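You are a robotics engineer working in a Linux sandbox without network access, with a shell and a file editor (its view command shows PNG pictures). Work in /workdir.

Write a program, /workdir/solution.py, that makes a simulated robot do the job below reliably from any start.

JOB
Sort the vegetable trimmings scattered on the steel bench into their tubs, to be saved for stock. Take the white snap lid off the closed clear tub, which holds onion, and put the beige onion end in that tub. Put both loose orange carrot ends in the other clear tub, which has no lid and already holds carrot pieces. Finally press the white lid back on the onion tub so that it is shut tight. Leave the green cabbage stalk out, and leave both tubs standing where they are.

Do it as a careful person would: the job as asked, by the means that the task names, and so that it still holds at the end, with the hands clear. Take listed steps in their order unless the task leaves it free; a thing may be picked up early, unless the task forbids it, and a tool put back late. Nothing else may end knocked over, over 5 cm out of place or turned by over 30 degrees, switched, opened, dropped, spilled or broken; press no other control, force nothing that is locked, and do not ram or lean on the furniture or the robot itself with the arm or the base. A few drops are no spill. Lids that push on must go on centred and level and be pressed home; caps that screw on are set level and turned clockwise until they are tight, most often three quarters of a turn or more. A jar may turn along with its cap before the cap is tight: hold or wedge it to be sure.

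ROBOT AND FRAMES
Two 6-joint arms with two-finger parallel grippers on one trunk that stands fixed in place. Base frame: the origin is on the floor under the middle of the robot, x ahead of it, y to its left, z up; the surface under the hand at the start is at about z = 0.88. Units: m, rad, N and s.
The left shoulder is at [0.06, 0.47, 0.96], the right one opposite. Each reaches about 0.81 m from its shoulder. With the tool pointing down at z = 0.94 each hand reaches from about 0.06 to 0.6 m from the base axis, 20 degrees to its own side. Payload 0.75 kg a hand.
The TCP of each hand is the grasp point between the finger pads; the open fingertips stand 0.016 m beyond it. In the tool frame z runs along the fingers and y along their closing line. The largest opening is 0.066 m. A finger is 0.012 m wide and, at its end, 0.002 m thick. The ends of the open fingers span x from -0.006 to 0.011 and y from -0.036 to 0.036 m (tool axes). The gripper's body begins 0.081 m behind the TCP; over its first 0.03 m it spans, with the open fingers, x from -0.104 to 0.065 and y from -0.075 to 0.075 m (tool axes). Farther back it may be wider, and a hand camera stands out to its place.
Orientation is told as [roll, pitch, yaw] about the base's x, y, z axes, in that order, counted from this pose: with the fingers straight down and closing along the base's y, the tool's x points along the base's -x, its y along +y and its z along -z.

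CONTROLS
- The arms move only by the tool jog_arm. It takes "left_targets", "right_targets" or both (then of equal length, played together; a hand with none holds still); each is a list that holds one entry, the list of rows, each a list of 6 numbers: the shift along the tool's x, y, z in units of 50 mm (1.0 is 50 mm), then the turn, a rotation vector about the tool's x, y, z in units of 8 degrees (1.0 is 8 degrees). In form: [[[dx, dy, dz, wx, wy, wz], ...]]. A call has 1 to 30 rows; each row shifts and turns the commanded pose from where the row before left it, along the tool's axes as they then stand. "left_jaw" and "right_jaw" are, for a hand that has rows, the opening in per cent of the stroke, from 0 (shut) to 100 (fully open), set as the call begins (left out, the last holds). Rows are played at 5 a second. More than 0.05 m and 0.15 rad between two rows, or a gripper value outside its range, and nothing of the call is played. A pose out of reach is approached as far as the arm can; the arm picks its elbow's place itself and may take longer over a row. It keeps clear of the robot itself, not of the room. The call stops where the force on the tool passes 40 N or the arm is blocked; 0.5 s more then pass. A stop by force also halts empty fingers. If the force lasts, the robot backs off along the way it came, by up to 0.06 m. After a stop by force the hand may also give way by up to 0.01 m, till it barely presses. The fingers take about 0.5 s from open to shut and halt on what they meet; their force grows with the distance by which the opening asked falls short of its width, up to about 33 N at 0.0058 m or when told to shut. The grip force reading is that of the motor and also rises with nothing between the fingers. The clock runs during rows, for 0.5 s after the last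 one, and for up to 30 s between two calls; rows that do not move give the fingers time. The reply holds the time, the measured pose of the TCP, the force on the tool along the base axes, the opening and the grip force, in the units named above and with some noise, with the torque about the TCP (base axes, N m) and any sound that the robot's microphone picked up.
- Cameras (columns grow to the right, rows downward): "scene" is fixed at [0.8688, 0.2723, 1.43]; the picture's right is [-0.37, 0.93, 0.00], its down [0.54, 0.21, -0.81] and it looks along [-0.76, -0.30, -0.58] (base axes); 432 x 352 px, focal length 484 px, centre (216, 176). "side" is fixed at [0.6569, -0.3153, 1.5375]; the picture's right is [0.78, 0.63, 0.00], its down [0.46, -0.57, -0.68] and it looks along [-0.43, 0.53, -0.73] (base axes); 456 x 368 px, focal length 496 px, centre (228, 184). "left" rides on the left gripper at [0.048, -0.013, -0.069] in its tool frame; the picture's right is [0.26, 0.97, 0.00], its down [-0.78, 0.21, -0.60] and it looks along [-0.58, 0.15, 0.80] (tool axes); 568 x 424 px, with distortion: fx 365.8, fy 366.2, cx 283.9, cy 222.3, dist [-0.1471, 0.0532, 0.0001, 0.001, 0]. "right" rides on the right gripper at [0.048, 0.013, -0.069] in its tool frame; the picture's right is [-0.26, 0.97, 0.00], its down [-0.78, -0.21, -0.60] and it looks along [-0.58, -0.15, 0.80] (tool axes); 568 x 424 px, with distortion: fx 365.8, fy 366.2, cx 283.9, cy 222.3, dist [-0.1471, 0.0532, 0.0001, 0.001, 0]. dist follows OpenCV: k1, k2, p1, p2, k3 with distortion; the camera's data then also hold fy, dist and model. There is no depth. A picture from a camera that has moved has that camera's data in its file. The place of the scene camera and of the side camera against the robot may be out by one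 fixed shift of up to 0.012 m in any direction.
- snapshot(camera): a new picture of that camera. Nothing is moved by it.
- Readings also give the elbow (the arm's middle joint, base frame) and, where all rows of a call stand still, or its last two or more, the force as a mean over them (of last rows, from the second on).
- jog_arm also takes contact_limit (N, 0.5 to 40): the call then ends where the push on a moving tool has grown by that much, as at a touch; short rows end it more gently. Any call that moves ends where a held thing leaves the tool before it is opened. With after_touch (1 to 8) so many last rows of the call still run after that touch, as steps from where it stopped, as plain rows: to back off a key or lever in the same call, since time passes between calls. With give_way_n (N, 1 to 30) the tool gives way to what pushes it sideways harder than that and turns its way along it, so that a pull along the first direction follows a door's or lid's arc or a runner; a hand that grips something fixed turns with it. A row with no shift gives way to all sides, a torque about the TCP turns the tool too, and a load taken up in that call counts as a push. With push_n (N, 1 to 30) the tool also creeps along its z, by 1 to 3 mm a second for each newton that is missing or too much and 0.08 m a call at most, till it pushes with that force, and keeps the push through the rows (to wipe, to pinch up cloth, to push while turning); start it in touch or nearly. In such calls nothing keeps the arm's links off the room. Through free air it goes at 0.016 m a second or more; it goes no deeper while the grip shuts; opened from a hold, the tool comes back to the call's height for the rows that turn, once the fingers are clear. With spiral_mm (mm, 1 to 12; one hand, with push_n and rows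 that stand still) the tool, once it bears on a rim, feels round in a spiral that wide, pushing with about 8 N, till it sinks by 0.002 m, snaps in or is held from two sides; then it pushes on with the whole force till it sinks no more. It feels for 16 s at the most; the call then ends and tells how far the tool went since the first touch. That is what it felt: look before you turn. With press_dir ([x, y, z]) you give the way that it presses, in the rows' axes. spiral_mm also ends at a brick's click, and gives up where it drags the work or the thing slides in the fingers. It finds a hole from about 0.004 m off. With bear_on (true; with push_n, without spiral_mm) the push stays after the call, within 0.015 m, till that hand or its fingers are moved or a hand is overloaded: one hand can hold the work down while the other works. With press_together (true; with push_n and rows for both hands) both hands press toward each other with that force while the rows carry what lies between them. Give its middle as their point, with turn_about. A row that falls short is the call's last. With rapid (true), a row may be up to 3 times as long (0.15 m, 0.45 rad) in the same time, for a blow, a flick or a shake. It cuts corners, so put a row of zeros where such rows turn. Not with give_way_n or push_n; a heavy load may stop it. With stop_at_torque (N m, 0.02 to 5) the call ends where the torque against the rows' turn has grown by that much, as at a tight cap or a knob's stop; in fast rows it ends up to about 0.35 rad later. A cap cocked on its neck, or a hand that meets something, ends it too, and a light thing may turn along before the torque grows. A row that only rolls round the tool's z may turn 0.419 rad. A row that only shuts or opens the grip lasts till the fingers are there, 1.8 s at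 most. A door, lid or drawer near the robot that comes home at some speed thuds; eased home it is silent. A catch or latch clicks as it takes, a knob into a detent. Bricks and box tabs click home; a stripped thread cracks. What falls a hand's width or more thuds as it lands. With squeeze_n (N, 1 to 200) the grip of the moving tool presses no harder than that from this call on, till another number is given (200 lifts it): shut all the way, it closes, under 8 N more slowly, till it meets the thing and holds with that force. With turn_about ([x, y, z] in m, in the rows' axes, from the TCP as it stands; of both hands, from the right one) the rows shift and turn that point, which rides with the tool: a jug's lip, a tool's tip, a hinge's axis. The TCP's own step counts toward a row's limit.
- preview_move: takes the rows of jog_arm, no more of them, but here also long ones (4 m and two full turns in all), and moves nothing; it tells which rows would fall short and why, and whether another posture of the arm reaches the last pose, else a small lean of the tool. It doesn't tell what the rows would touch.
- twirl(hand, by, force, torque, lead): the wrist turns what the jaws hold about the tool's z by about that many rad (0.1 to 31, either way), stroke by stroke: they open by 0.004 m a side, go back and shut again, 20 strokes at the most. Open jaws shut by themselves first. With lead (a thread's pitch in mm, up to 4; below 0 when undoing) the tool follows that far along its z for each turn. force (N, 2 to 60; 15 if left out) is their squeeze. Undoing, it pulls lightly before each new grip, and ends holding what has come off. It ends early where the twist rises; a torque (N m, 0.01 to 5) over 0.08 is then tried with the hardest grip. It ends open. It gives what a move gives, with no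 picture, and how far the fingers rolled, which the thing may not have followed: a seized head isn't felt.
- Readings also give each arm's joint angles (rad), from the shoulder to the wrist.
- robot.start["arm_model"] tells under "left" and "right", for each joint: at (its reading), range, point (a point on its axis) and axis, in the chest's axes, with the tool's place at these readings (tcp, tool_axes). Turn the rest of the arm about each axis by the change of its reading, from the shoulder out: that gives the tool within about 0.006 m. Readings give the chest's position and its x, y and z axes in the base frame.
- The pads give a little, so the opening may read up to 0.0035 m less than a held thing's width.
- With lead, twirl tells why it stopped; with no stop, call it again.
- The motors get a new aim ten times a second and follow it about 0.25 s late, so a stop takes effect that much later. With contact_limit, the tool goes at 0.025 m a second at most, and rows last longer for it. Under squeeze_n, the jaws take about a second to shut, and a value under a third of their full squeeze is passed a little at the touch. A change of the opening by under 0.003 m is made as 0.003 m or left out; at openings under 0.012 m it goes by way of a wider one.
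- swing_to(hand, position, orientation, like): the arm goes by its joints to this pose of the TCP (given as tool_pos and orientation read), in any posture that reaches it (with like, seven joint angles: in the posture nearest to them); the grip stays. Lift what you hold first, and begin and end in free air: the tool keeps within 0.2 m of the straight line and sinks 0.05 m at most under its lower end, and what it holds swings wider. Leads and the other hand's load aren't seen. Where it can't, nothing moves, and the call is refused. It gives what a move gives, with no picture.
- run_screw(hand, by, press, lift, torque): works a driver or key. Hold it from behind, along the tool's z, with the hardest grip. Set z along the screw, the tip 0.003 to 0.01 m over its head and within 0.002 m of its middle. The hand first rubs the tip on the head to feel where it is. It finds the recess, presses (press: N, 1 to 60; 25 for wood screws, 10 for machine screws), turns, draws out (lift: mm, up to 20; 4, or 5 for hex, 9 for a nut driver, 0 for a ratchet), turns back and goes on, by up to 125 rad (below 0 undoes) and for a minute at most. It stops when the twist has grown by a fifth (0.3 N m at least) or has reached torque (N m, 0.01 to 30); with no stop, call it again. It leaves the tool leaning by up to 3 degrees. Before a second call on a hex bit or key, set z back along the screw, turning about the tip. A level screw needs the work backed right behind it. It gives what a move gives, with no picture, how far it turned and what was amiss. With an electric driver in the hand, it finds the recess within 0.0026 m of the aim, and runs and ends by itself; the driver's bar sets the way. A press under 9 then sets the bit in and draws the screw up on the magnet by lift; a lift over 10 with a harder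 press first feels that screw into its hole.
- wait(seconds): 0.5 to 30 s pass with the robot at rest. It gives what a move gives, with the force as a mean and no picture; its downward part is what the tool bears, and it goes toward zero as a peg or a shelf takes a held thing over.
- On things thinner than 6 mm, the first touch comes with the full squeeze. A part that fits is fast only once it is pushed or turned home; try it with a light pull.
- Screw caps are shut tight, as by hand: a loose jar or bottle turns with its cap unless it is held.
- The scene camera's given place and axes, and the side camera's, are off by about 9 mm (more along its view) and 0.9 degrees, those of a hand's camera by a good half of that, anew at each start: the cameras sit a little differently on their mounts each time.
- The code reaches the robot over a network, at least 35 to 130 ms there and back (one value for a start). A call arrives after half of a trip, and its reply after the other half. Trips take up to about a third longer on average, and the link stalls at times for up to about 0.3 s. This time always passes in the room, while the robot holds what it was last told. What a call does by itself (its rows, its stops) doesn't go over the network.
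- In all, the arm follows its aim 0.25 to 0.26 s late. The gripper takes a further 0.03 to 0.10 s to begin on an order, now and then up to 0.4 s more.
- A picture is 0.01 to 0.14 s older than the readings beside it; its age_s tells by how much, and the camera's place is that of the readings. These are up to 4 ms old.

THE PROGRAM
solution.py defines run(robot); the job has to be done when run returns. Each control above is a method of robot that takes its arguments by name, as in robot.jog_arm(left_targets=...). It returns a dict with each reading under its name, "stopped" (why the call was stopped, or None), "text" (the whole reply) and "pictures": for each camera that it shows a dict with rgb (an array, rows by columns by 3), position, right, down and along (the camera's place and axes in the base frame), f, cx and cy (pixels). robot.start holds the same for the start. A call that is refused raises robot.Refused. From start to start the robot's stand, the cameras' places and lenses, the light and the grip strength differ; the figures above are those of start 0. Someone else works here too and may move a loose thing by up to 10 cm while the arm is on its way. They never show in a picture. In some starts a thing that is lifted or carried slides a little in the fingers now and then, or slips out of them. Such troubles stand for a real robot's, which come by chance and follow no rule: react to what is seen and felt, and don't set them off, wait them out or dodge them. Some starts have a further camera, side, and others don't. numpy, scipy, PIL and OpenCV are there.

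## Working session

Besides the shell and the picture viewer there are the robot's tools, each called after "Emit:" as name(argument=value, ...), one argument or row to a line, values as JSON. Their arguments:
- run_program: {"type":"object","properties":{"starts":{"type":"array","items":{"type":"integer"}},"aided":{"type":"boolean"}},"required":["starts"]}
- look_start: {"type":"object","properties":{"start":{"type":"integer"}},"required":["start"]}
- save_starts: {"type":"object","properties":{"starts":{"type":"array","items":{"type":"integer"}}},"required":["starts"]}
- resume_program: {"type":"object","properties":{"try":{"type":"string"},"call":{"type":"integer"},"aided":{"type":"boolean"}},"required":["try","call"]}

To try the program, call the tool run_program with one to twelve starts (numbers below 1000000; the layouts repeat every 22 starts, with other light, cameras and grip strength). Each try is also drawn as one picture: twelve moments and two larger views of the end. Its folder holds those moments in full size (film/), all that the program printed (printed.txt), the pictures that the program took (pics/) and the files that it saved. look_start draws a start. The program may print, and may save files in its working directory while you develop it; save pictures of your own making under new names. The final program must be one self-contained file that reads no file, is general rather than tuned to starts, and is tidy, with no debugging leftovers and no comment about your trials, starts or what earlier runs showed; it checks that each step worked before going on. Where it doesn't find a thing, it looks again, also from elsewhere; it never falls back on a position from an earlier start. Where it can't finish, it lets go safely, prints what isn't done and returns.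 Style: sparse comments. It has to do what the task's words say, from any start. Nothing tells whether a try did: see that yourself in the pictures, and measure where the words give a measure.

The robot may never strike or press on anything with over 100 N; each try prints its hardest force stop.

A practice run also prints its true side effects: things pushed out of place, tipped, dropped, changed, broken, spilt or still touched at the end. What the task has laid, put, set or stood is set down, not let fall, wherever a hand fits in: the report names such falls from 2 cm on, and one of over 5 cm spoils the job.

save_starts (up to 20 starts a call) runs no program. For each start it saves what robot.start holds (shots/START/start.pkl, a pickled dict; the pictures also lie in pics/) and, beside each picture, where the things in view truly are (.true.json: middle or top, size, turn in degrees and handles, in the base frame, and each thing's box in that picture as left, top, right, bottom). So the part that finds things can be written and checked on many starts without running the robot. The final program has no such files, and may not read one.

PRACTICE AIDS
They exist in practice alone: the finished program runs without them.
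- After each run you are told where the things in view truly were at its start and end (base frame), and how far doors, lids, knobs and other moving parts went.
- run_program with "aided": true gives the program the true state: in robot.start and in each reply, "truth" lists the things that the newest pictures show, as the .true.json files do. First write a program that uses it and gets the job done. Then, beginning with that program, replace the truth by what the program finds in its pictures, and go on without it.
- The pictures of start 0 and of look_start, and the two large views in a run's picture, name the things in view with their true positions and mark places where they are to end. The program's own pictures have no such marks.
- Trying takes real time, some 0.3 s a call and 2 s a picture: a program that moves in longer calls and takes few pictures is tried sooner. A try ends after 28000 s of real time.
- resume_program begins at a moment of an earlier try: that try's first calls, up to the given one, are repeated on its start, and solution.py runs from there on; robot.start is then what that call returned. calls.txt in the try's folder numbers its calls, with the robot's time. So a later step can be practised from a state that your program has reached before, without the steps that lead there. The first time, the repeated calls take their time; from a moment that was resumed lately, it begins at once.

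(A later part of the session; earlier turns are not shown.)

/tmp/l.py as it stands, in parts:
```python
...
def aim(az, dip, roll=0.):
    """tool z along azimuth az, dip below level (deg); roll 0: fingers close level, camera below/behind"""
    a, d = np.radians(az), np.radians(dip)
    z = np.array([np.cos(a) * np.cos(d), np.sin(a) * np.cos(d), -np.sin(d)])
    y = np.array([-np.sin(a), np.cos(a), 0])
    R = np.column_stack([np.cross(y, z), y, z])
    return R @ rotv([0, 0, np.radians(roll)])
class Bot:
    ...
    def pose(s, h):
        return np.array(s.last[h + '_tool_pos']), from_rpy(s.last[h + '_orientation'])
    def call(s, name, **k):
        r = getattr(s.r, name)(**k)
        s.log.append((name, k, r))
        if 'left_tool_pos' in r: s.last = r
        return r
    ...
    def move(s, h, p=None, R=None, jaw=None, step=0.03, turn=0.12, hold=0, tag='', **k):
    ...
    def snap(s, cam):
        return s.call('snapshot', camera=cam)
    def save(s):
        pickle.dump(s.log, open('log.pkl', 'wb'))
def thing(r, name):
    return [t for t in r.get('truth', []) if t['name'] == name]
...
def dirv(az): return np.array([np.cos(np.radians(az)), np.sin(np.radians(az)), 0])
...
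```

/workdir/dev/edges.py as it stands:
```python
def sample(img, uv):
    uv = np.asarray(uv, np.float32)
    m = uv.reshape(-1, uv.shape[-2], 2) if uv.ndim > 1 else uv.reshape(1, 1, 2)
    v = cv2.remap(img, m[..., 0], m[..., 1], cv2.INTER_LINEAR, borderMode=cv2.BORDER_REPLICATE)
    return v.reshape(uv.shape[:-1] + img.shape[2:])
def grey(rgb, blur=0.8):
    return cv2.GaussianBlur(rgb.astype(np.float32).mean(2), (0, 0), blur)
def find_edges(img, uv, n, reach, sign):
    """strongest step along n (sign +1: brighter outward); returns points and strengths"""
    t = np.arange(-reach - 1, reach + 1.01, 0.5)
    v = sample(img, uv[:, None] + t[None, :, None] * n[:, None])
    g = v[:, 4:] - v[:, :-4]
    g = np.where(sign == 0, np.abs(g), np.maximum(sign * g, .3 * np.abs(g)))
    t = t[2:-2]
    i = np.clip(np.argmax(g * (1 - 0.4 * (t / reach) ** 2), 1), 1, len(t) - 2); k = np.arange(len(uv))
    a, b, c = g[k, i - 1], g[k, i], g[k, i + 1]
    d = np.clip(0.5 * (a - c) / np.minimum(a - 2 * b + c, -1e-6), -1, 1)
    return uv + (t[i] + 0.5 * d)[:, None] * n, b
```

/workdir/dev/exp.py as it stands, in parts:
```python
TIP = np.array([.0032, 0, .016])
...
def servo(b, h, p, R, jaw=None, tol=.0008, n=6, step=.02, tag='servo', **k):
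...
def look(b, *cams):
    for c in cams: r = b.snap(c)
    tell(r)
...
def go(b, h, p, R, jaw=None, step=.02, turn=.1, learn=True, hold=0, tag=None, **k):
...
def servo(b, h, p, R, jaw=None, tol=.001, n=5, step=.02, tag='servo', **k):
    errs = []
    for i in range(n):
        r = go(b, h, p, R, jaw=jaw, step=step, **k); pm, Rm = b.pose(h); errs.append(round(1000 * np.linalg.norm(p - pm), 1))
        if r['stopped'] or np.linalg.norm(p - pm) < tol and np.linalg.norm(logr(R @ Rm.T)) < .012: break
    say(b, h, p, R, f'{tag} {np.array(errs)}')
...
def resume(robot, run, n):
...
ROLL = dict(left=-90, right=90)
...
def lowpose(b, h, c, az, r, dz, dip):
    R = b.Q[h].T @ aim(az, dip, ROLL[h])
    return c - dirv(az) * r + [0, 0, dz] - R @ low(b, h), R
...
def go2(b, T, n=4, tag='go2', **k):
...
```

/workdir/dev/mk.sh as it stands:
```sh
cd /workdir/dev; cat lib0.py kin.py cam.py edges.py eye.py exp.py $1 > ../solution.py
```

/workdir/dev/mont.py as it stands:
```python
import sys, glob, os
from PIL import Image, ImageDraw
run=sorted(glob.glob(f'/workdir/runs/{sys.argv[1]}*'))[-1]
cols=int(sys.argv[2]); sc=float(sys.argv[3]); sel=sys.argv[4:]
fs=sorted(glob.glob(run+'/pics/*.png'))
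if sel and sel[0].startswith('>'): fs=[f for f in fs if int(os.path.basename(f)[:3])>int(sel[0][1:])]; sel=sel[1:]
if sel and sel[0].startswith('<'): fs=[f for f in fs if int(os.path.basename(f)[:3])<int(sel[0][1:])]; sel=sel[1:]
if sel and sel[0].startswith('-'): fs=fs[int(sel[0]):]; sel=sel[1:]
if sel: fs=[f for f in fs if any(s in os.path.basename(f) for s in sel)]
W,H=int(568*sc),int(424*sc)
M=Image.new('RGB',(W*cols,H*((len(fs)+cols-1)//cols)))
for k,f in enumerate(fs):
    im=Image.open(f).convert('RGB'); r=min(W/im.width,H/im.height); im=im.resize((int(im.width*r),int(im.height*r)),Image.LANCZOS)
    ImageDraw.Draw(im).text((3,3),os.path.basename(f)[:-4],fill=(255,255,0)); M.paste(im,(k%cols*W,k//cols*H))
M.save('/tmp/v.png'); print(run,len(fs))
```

```bash
cd /workdir/dev; cat >> exp.py <<'E'
def low(b, h): return TIP + [0, -np.sign(ROLL[h]) * b.last[h + '_width'] / 2, 0]
def tell(r):
    print('    truth', [(t['name'][5:], t['centre'], t['tilt']) for t in r.get('truth', []) if t['name'].startswith('food') and t['centre'][1] < .15])
def say(b, h, p, R, tag):
    r = b.last; pm, Rm = b.pose(h)
    print(f"#{len(b.log)-1} {tag} {h} miss={np.round((pm-p)*1000,1)} F={r[h+'_contact_force']} w={r[h+'_width']}", r['stopped'] or '', [l for l in r['text'].split('\n') if 'heard' in l or 'leant' in l] or '')
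E
cat > e10.py <<'E'
def run(robot):
    b = resume(robot, '016', 32)
    b.show = lambda h, tag='': say(b, h, *b.cmd[h], tag)
    c, b.Q, _ = pickle.load(open('/workdir/runs/014_start0/state.pkl', 'rb'))
    AZ = dict(left=-80, right=100); h = 'right'; d = dirv(100)
    go2(b, {h: lowpose(b, h, c[h], AZ[h], .052, .035, 6) for h in AZ}, n=6)
    look(b, 'right')
    Z = [[[0.] * 6] * 3]
    b.call('jog_arm', left_targets=Z, right_targets=Z, left_jaw=35, right_jaw=35)
    look(b, 'right')
    b.move('right', jaw=0, hold=3)
    look(b, 'right')
    p, R = b.pose('left'); go(b, 'left', p + d * .03 + [0, 0, -.005], R, step=.008, tag='left out')
    look(b, 'right', 'left')
    go(b, 'left', p + d * .06 + [0, 0, .08], R, jaw=100, tag='left up')
    r = b.snap('left'); tell(r)
    lid = np.array(thing(r, 'food tub lid')[0]['centre']); tub = np.array([t['centre'] for t in thing(r, 'food tub') if t['centre'][1] < .15][0]) + [0, 0, .04]
    print('CALL', len(b.log) - 1)
    p, R = b.pose(h); off = c[h] - [.45, -.02, .961]; lid = lid + off; tub = tub + off
    v = R.T @ (lid - p); print('lid in tool', v * 1000)
    def at(c, dip):
        Q = b.Q[h].T @ aim(100, dip, 90); return c - Q @ v, Q
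    servo(b, h, *at(tub + d * .005 + [0, 0, .03], 10), n=2); look(b, 'right')
    servo(b, h, *at(tub + d * .005 + [0, 0, .010], 10), n=2, step=.005); look(b, 'right', 'left')
    servo(b, h, *at(tub - d * .003 + [0, 0, .010], 10), n=2, step=.003); look(b, 'right', 'left')
    b.move(h, jaw=22, hold=3); look(b, 'right')
    p, R = b.pose(h); go(b, h, p - d * .03, R, step=.003, tag='out'); look(b, 'right', 'left')
    b.save()
E
sh mk.sh e10.py
```

```text
(no output)
```

Emit:
resume_program(
  try="016_start0",
  call=32,
  aided=true,
)

```text
start 0: the program ran to its end; ended at 46 s after 27 calls; force stops 0; side effects: none; picture: runs/019_start0/film.png
truly, at the start (base frame, m): food tub middle [0.45, -0.02, 0.921], turned 90.0 degrees; onion end middle [0.349, 0.059, 0.89], turned 90.0 degrees; carrot end middle [0.352, 0.153, 0.889], turned 91.0 degrees; food tub middle [0.45, 0.24, 0.921], turned 90.0 degrees; carrot end middle [0.455, 0.11, 0.888], turned 91.0 degrees; food tub lid middle [0.45, -0.02, 0.961], turned 90.0 degrees; old carrot piece middle [0.437, 0.238, 0.892], turned 101.0 degrees; ramekin middle [0.41, -0.16, 0.9], turned 90.0 degrees; peeled onion half middle [0.424, -0.02, 0.895], turned 90.0 degrees; old carrot piece middle [0.469, 0.246, 0.893], turned 101.0 degrees; cabbage stalk middle [0.371, 0.36, 0.89], turned 90.0 degrees; peeled onion half middle [0.463, -0.043, 0.895], turned 90.0 degrees; peeled onion half middle [0.463, 0.002, 0.895], turned 90.0 degrees; table spoon middle [0.623, 0.25, 0.885], turned -179.0 degrees; fork middle [0.627, 0.205, 0.885], turned 178.0 degrees; table spoon middle [0.621, 0.34, 0.885], turned -177.0 degrees
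truly, at the end (base frame, m): food tub middle [0.453, -0.026, 0.921], turned 88.0 degrees; onion end middle [0.349, 0.059, 0.89], turned 90.0 degrees; carrot end middle [0.352, 0.153, 0.889], turned 91.0 degrees; food tub middle [0.45, 0.243, 0.921], turned 90.0 degrees; carrot end middle [0.455, 0.11, 0.888], turned 91.0 degrees; food tub lid middle [0.454, -0.026, 0.962], turned 88.0 degrees; peeled onion half middle [0.462, -0.051, 0.895], turned 95.0 degrees; ramekin middle [0.41, -0.16, 0.9], turned 90.0 degrees; peeled onion half middle [0.428, -0.029, 0.895], turned 74.0 degrees; peeled onion half middle [0.466, -0.01, 0.895], turned 81.0 degrees; dinner plate middle [0.65, -0.26, 0.892], turned 90.0 degrees; old carrot piece middle [0.437, 0.241, 0.892], turned 101.0 degrees; old carrot piece middle [0.468, 0.248, 0.893], turned 101.0 degrees; fork middle [0.627, 0.205, 0.885], turned 178.0 degrees; table spoon middle [0.623, 0.25, 0.885], turned -179.0 degrees; soup bowl middle [0.795, -0.035, 0.912], turned 90.0 degrees
#33 go2 left miss=[ 0.9  2.5 -3. ] F=[2.2, -3.2, 5.2] w=0.066  
#33 go2 right miss=[-0.1 -1.2 -3.2] F=[4.3, 2.4, 4.7] w=0.066  
    truth [('tub', [0.453, -0.019, 0.921], 0), ('tub lid', [0.451, -0.019, 0.998], 1)]
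    truth [('tub', [0.453, -0.019, 0.921], 0), ('tub lid', [0.45, -0.017, 1.018], 0)]
#37  right miss=[-0.9  0.9 -6. ] F=[-2.3, -0.2, 3.1] w=0.0086  
    truth [('tub', [0.453, -0.019, 0.921], 0), ('tub lid', [0.45, -0.016, 1.021], 4)]
#39 left out left miss=[ 0.5 -0.2 -6.4] F=[16.7, -10.6, -5.1] w=0.0234  
    truth [('tub', [0.453, -0.019, 0.921], 0), ('tub lid', [0.45, -0.016, 1.017], 7)]
#42 left up left miss=[-1.1 -0.2  0. ] F=[-0.6, -1.1, -8.9] w=0.0657  
    truth [('tub', [0.453, -0.019, 0.921], 0), ('tub lid', [0.45, -0.016, 1.017], 7)]
CALL 43
lid in tool [ 2.4122 -1.2311 70.0383]
#45 servo [3.6 1.6] right miss=[ 0.7  1.1 -1. ] F=[-18.4, -8.1, 0.6] w=0.0083  
    truth [('tub', [0.453, -0.019, 0.921], 0), ('tub lid', [0.453, -0.013, 0.99], 11)]
#48 servo [1.1 1.9] right miss=[ 0.6  0.1 -1.8] F=[15.3, 5.7, -0.2] w=0.0083  
    truth [('tub', [0.453, -0.019, 0.921], 0), ('tub lid', [0.452, -0.014, 0.97], 10)]
#52 servo [2.2 2.4] right miss=[ 1.6 -1.4  1.2] F=[-7.2, -1.9, -0.4] w=0.0083  
    truth [('tub', [0.454, -0.026, 0.921], 0), ('tub lid', [0.455, -0.023, 0.973], 10)]
#55  right miss=[ -0.3   0.3 -25.8] F=[-3.3, 0.1, -5.6] w=0.0142  
    truth [('tub', [0.454, -0.026, 0.921], 0), ('tub lid', [0.455, -0.023, 0.971], 10)]
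#57 out right miss=[-0.4  1.7 -3. ] F=[18.9, 8.0, -5.9] w=0.0142  
    truth [('tub', [0.453, -0.026, 0.921], 0), ('tub lid', [0.454, -0.026, 0.962], 0)]
```

```bash
cd /workdir/dev; python3 mont.py 019 4 0.65 -14
```

```text
/workdir/runs/019_start0 14
```

View /tmp/v.png

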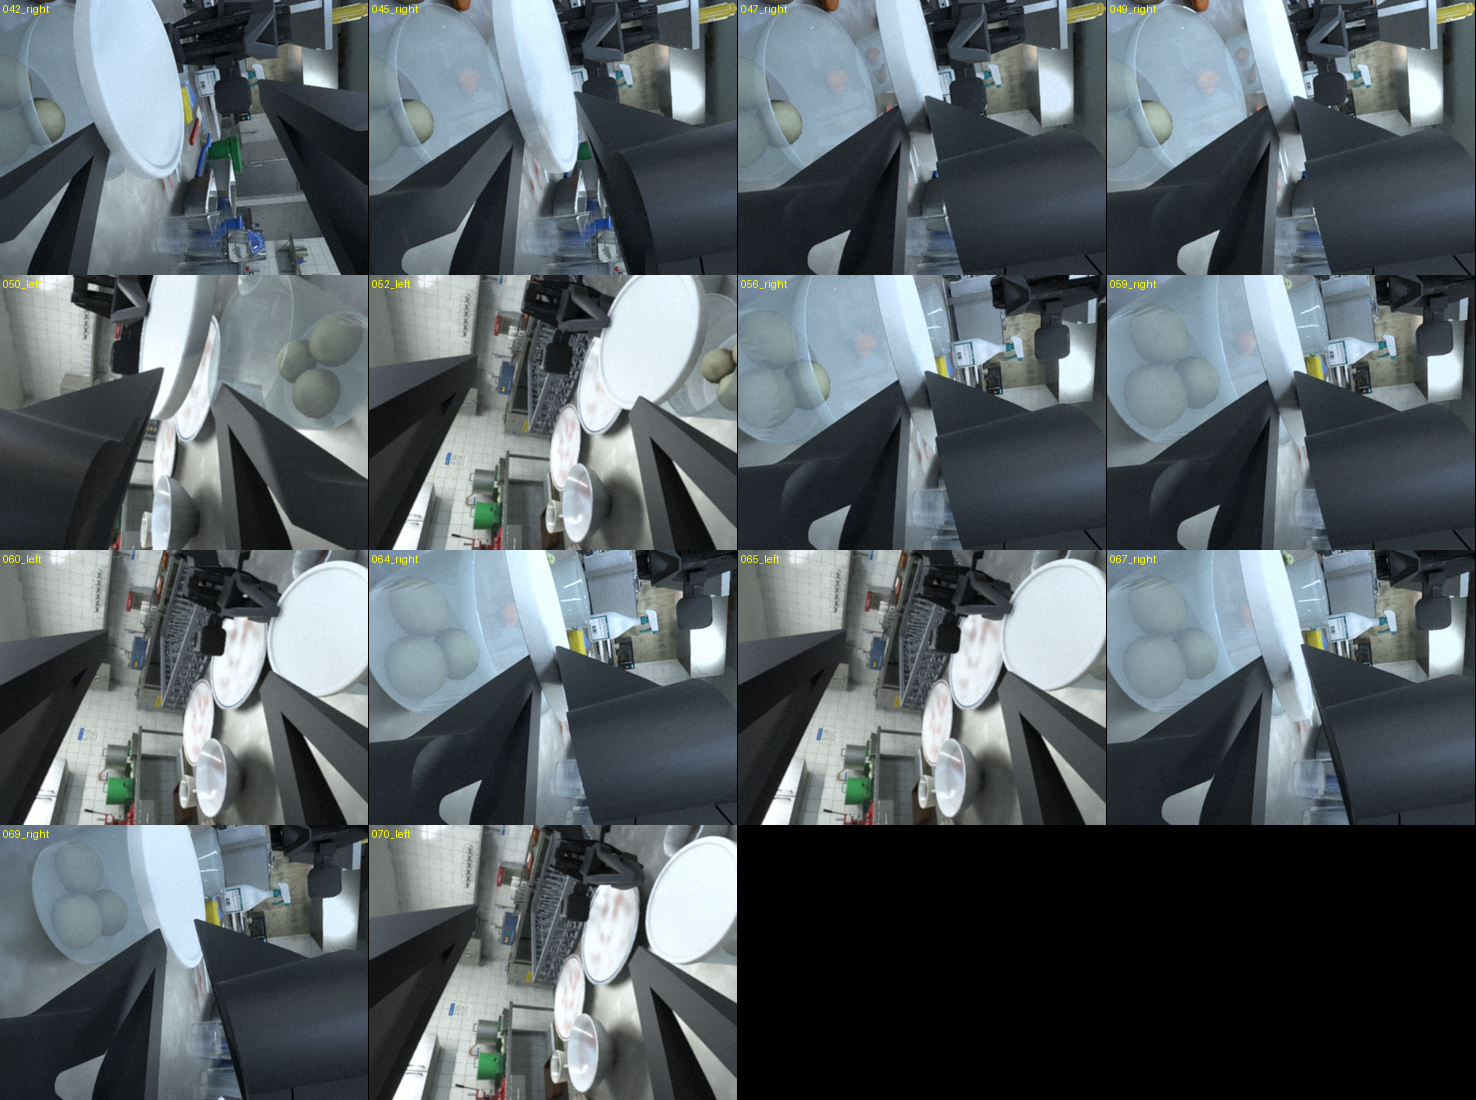

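```bash
cd /workdir/dev && ls -la && cat mk.sh lib0.py kin.py cam.py edges.py
```

```text
total 100
drwxr-xr-x 2 agent agent  4096 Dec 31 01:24 .
drwxr-xr-x 7 agent agent  4096 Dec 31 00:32 ..
-rw-r--r-- 1 agent agent  1223 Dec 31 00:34 cam.py
-rw-r--r-- 1 agent agent  1056 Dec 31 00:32 e1.py
-rw-r--r-- 1 agent agent  1610 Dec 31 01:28 e10.py
-rw-r--r-- 1 agent agent  1118 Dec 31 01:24 e11.py
-rw-r--r-- 1 agent agent   780 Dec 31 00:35 e2.py
-rw-r--r-- 1 agent agent   918 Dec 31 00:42 e3.py
-rw-r--r-- 1 agent agent   730 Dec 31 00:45 e4.py
-rw-r--r-- 1 agent agent  1026 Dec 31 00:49 e5.py
-rw-r--r-- 1 agent agent   919 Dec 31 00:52 e6.py
-rw-r--r-- 1 agent agent   779 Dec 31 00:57 e7.py
-rw-r--r-- 1 agent agent   684 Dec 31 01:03 e8.py
-rw-r--r-- 1 agent agent  1627 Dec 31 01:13 e9.py
-rw-r--r-- 1 agent agent  1025 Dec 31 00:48 edges.py
-rw-r--r-- 1 agent agent 12167 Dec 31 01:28 exp.py
-rw-r--r-- 1 agent agent  8339 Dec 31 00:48 eye.py
-rw-r--r-- 1 agent agent  1872 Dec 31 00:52 kin.py
-rw-r--r-- 1 agent agent  3081 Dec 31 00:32 lib0.py
-rw-r--r-- 1 agent agent    86 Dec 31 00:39 mk.sh
-rw-r--r-- 1 agent agent   979 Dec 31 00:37 mont.py
cd /workdir/dev; cat lib0.py kin.py cam.py edges.py eye.py exp.py $1 > ../solution.py
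import numpy as np, cv2, pickle, time
from scipy.spatial.transform import Rotation as Rot
from scipy.optimize import least_squares
np.set_printoptions(precision=4, suppress=True, linewidth=200)
R0 = np.diag([-1., 1., -1.])
UP = np.array([0, 0, 1.])
def unit(v):
    v = np.asarray(v, float); return v / np.linalg.norm(v)
def rotv(v): return Rot.from_rotvec(np.asarray(v, float)).as_matrix()
def logr(R): return Rot.from_matrix(R).as_rotvec()
def from_rpy(o): return Rot.from_euler('xyz', o).as_matrix() @ R0
def to_rpy(R): return Rot.from_matrix(R @ R0).as_euler('xyz')
def aim(az, dip, roll=0.):
    """tool z along azimuth az, dip below level (deg); roll 0: fingers close level, camera below/behind"""
    a, d = np.radians(az), np.radians(dip)
    z = np.array([np.cos(a) * np.cos(d), np.sin(a) * np.cos(d), -np.sin(d)])
    y = np.array([-np.sin(a), np.cos(a), 0])
    R = np.column_stack([np.cross(y, z), y, z])
    return R @ rotv([0, 0, np.radians(roll)])
class Bot:
    def __init__(s, robot):
        s.r = robot; s.last = robot.start; s.log = [('start', {}, robot.start)]
        s.cmd = {h: s.pose(h) for h in ('left', 'right')}
    def pose(s, h):
        return np.array(s.last[h + '_tool_pos']), from_rpy(s.last[h + '_orientation'])
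    def call(s, name, **k):
        r = getattr(s.r, name)(**k)
        s.log.append((name, k, r))
        if 'left_tool_pos' in r: s.last = r
        return r
    def rows(s, h, p, R, step=0.03, turn=0.12, n=None):
        p0, Ra = s.cmd[h]
        w = logr(Ra.T @ R)
        if n is None: n = int(max(1, np.ceil(np.linalg.norm(p - p0) / step), np.ceil(np.linalg.norm(w) / turn)))
        out = []
        for i in range(n):
            Ri = Ra @ rotv(w * i / n)
            out.append(list(Ri.T @ (p - p0) / n / 0.05) + list(np.degrees(w / n) / 8))
        return out
    def move(s, h, p=None, R=None, jaw=None, step=0.03, turn=0.12, hold=0, tag='', **k):
        p = s.cmd[h][0] if p is None else np.asarray(p, float)
        R = s.cmd[h][1] if R is None else R
        rows = s.rows(h, p, R, step, turn) + [[0.] * 6] * hold
        while rows:
            a = {h + '_targets': [rows[:30]]}
            if jaw is not None: a[h + '_jaw'] = jaw
            r = s.call('jog_arm', **a, **k); rows = rows[30:]
            if r['stopped']: break
        s.cmd[h] = (p, R)
        s.show(h, tag)
        if r['stopped']: s.cmd[h] = s.pose(h)
        return r
    def show(s, h, tag=''):
        r = s.last; pm, Rm = s.pose(h); p, R = s.cmd[h]
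        extra = [l for l in r['text'].split('\n') if not l.startswith(('t:', 'left_', 'right_', 'chest'))]
        print(f"#{len(s.log)-1} {tag} t={r['t']} {h} p={pm} err={np.round((pm-p)*1000,1)} rot={np.round(np.degrees(logr(Rm@R.T)),1)} F={r[h+'_contact_force']} T={r[h+'_ft_torque']} w={r[h+'_width']} g={r[h+'_grip_force']} stop={r['stopped']}", extra if extra else '')
    def snap(s, cam):
        return s.call('snapshot', camera=cam)
    def save(s):
        pickle.dump(s.log, open('log.pkl', 'wb'))
def thing(r, name):
    return [t for t in r.get('truth', []) if t['name'] == name]
class Chain:
    def __init__(s, model, chest):
        k = [i for i, a in enumerate(model['axis']) if any(a)]
        s.k = k
        s.q0 = np.array(model['at'])[k]; s.lim = np.array(model['range'])[k]
        s.pt = np.array(model['point'])[k] + chest; s.ax = np.array([unit(model['axis'][i]) for i in k])
        s.p0 = np.array(model['tcp']) + chest
        u, _, v = np.linalg.svd(np.array(model['tool_axes']).T); s.R0 = u @ v
    def fk(s, q):
        R, t = np.eye(3), np.zeros(3); A, P = [], []
        Rs = Rot.from_rotvec(s.ax * (q - s.q0)[:, None]).as_matrix()
        for a, c, Ri in zip(s.ax, s.pt, Rs):
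            A.append(R @ a); P.append(R @ c + t)
            t = R @ (c - Ri @ c) + t; R = R @ Ri
        p = R @ s.p0 + t; A = np.array(A); P = np.array(P)
        return p, R @ s.R0, np.vstack([np.cross(A, p - P).T, A.T]), P
    def ik(s, p, R, q, it=60, margin=0.03):
        q = np.array(q, float)
        for _ in range(it):
            pc, Rc, J, _ = s.fk(q)
            e = np.r_[p - pc, 0.3 * logr(R @ Rc.T)]
            if np.linalg.norm(e) < 1e-5: break
            J[3:] *= 0.3
            dq = np.linalg.solve(J.T @ J + 1e-5 * np.eye(6), J.T @ e)
            q = np.clip(q + dq * min(1, 0.4 / max(np.abs(dq).max(), 1e-9)), s.lim[:, 0] + margin, s.lim[:, 1] - margin)
        return q, np.linalg.norm(e)
def chains(st): return {h: Chain(st['arm_model'][h], np.array(st['chest position'])) for h in ('left', 'right')}
def swing(b, h, p, R, seed, tag='swing'):
    C = b.C[h]
    q, e = C.ik(np.asarray(p, float), R, seed)
    like = np.zeros(7); like[C.k] = q
    r = b.call('swing_to', hand=h, position=list(p), orientation=list(to_rpy(R)), like=list(like))
    b.cmd[h] = (np.asarray(p, float), R); b.show(h, tag); print('   q', q, e, r[h + '_joint angles'])
def dirv(az): return np.array([np.cos(np.radians(az)), np.sin(np.radians(az)), 0])
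class Cam:
    def __init__(s, pic):
        s.rgb = pic['rgb']; s.p = np.array(pic['position'], float)
        u, _, v = np.linalg.svd(np.column_stack([pic['right'], pic['down'], pic['along']])); s.R = u @ v
        s.K = np.array([[pic['f'], 0, pic['cx']], [0, pic.get('fy', pic['f']), pic['cy']], [0, 0, 1.]])
        s.dist = np.array(pic.get('dist', np.zeros(5)), float)
    def project(s, P):
        c = (np.asarray(P, float) - s.p) @ s.R
        x, y = c[..., 0] / c[..., 2], c[..., 1] / c[..., 2]
        k1, k2, p1, p2, k3 = s.dist; r2 = x * x + y * y
        g = 1 + r2 * (k1 + r2 * (k2 + r2 * k3))
        xd = x * g + 2 * p1 * x * y + p2 * (r2 + 2 * x * x); yd = y * g + p1 * (r2 + 2 * y * y) + 2 * p2 * x * y
        return np.stack([s.K[0, 0] * xd + s.K[0, 2], s.K[1, 1] * yd + s.K[1, 2]], -1)
    def rays(s, uv):
        uv = np.asarray(uv, float)
        n = cv2.undistortPointsIter(uv.reshape(-1, 1, 2), s.K, s.dist, None, None, (3, 30, 1e-7)).reshape(-1, 2)
        d = np.c_[n, np.ones(len(n))] @ s.R.T
        return (d / np.linalg.norm(d, axis=1, keepdims=True)).reshape(uv.shape[:-1] + (3,))
    def on_plane(s, uv, z):
        d = s.rays(uv); return s.p + d * ((z - s.p[2]) / d[..., 2])[..., None]
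def sample(img, uv):
    uv = np.asarray(uv, np.float32)
    m = uv.reshape(-1, uv.shape[-2], 2) if uv.ndim > 1 else uv.reshape(1, 1, 2)
    v = cv2.remap(img, m[..., 0], m[..., 1], cv2.INTER_LINEAR, borderMode=cv2.BORDER_REPLICATE)
    return v.reshape(uv.shape[:-1] + img.shape[2:])
def grey(rgb, blur=0.8):
    return cv2.GaussianBlur(rgb.astype(np.float32).mean(2), (0, 0), blur)
def find_edges(img, uv, n, reach, sign):
    """strongest step along n (sign +1: brighter outward); returns points and strengths"""
    t = np.arange(-reach - 1, reach + 1.01, 0.5)
    v = sample(img, uv[:, None] + t[None, :, None] * n[:, None])
    g = v[:, 4:] - v[:, :-4]
    g = np.where(sign == 0, np.abs(g), np.maximum(sign * g, .3 * np.abs(g)))
    t = t[2:-2]
    i = np.clip(np.argmax(g * (1 - 0.4 * (t / reach) ** 2), 1), 1, len(t) - 2); k = np.arange(len(uv))
    a, b, c = g[k, i - 1], g[k, i], g[k, i + 1]
    d = np.clip(0.5 * (a - c) / np.minimum(a - 2 * b + c, -1e-6), -1, 1)
    return uv + (t[i] + 0.5 * d)[:, None] * n, b
```

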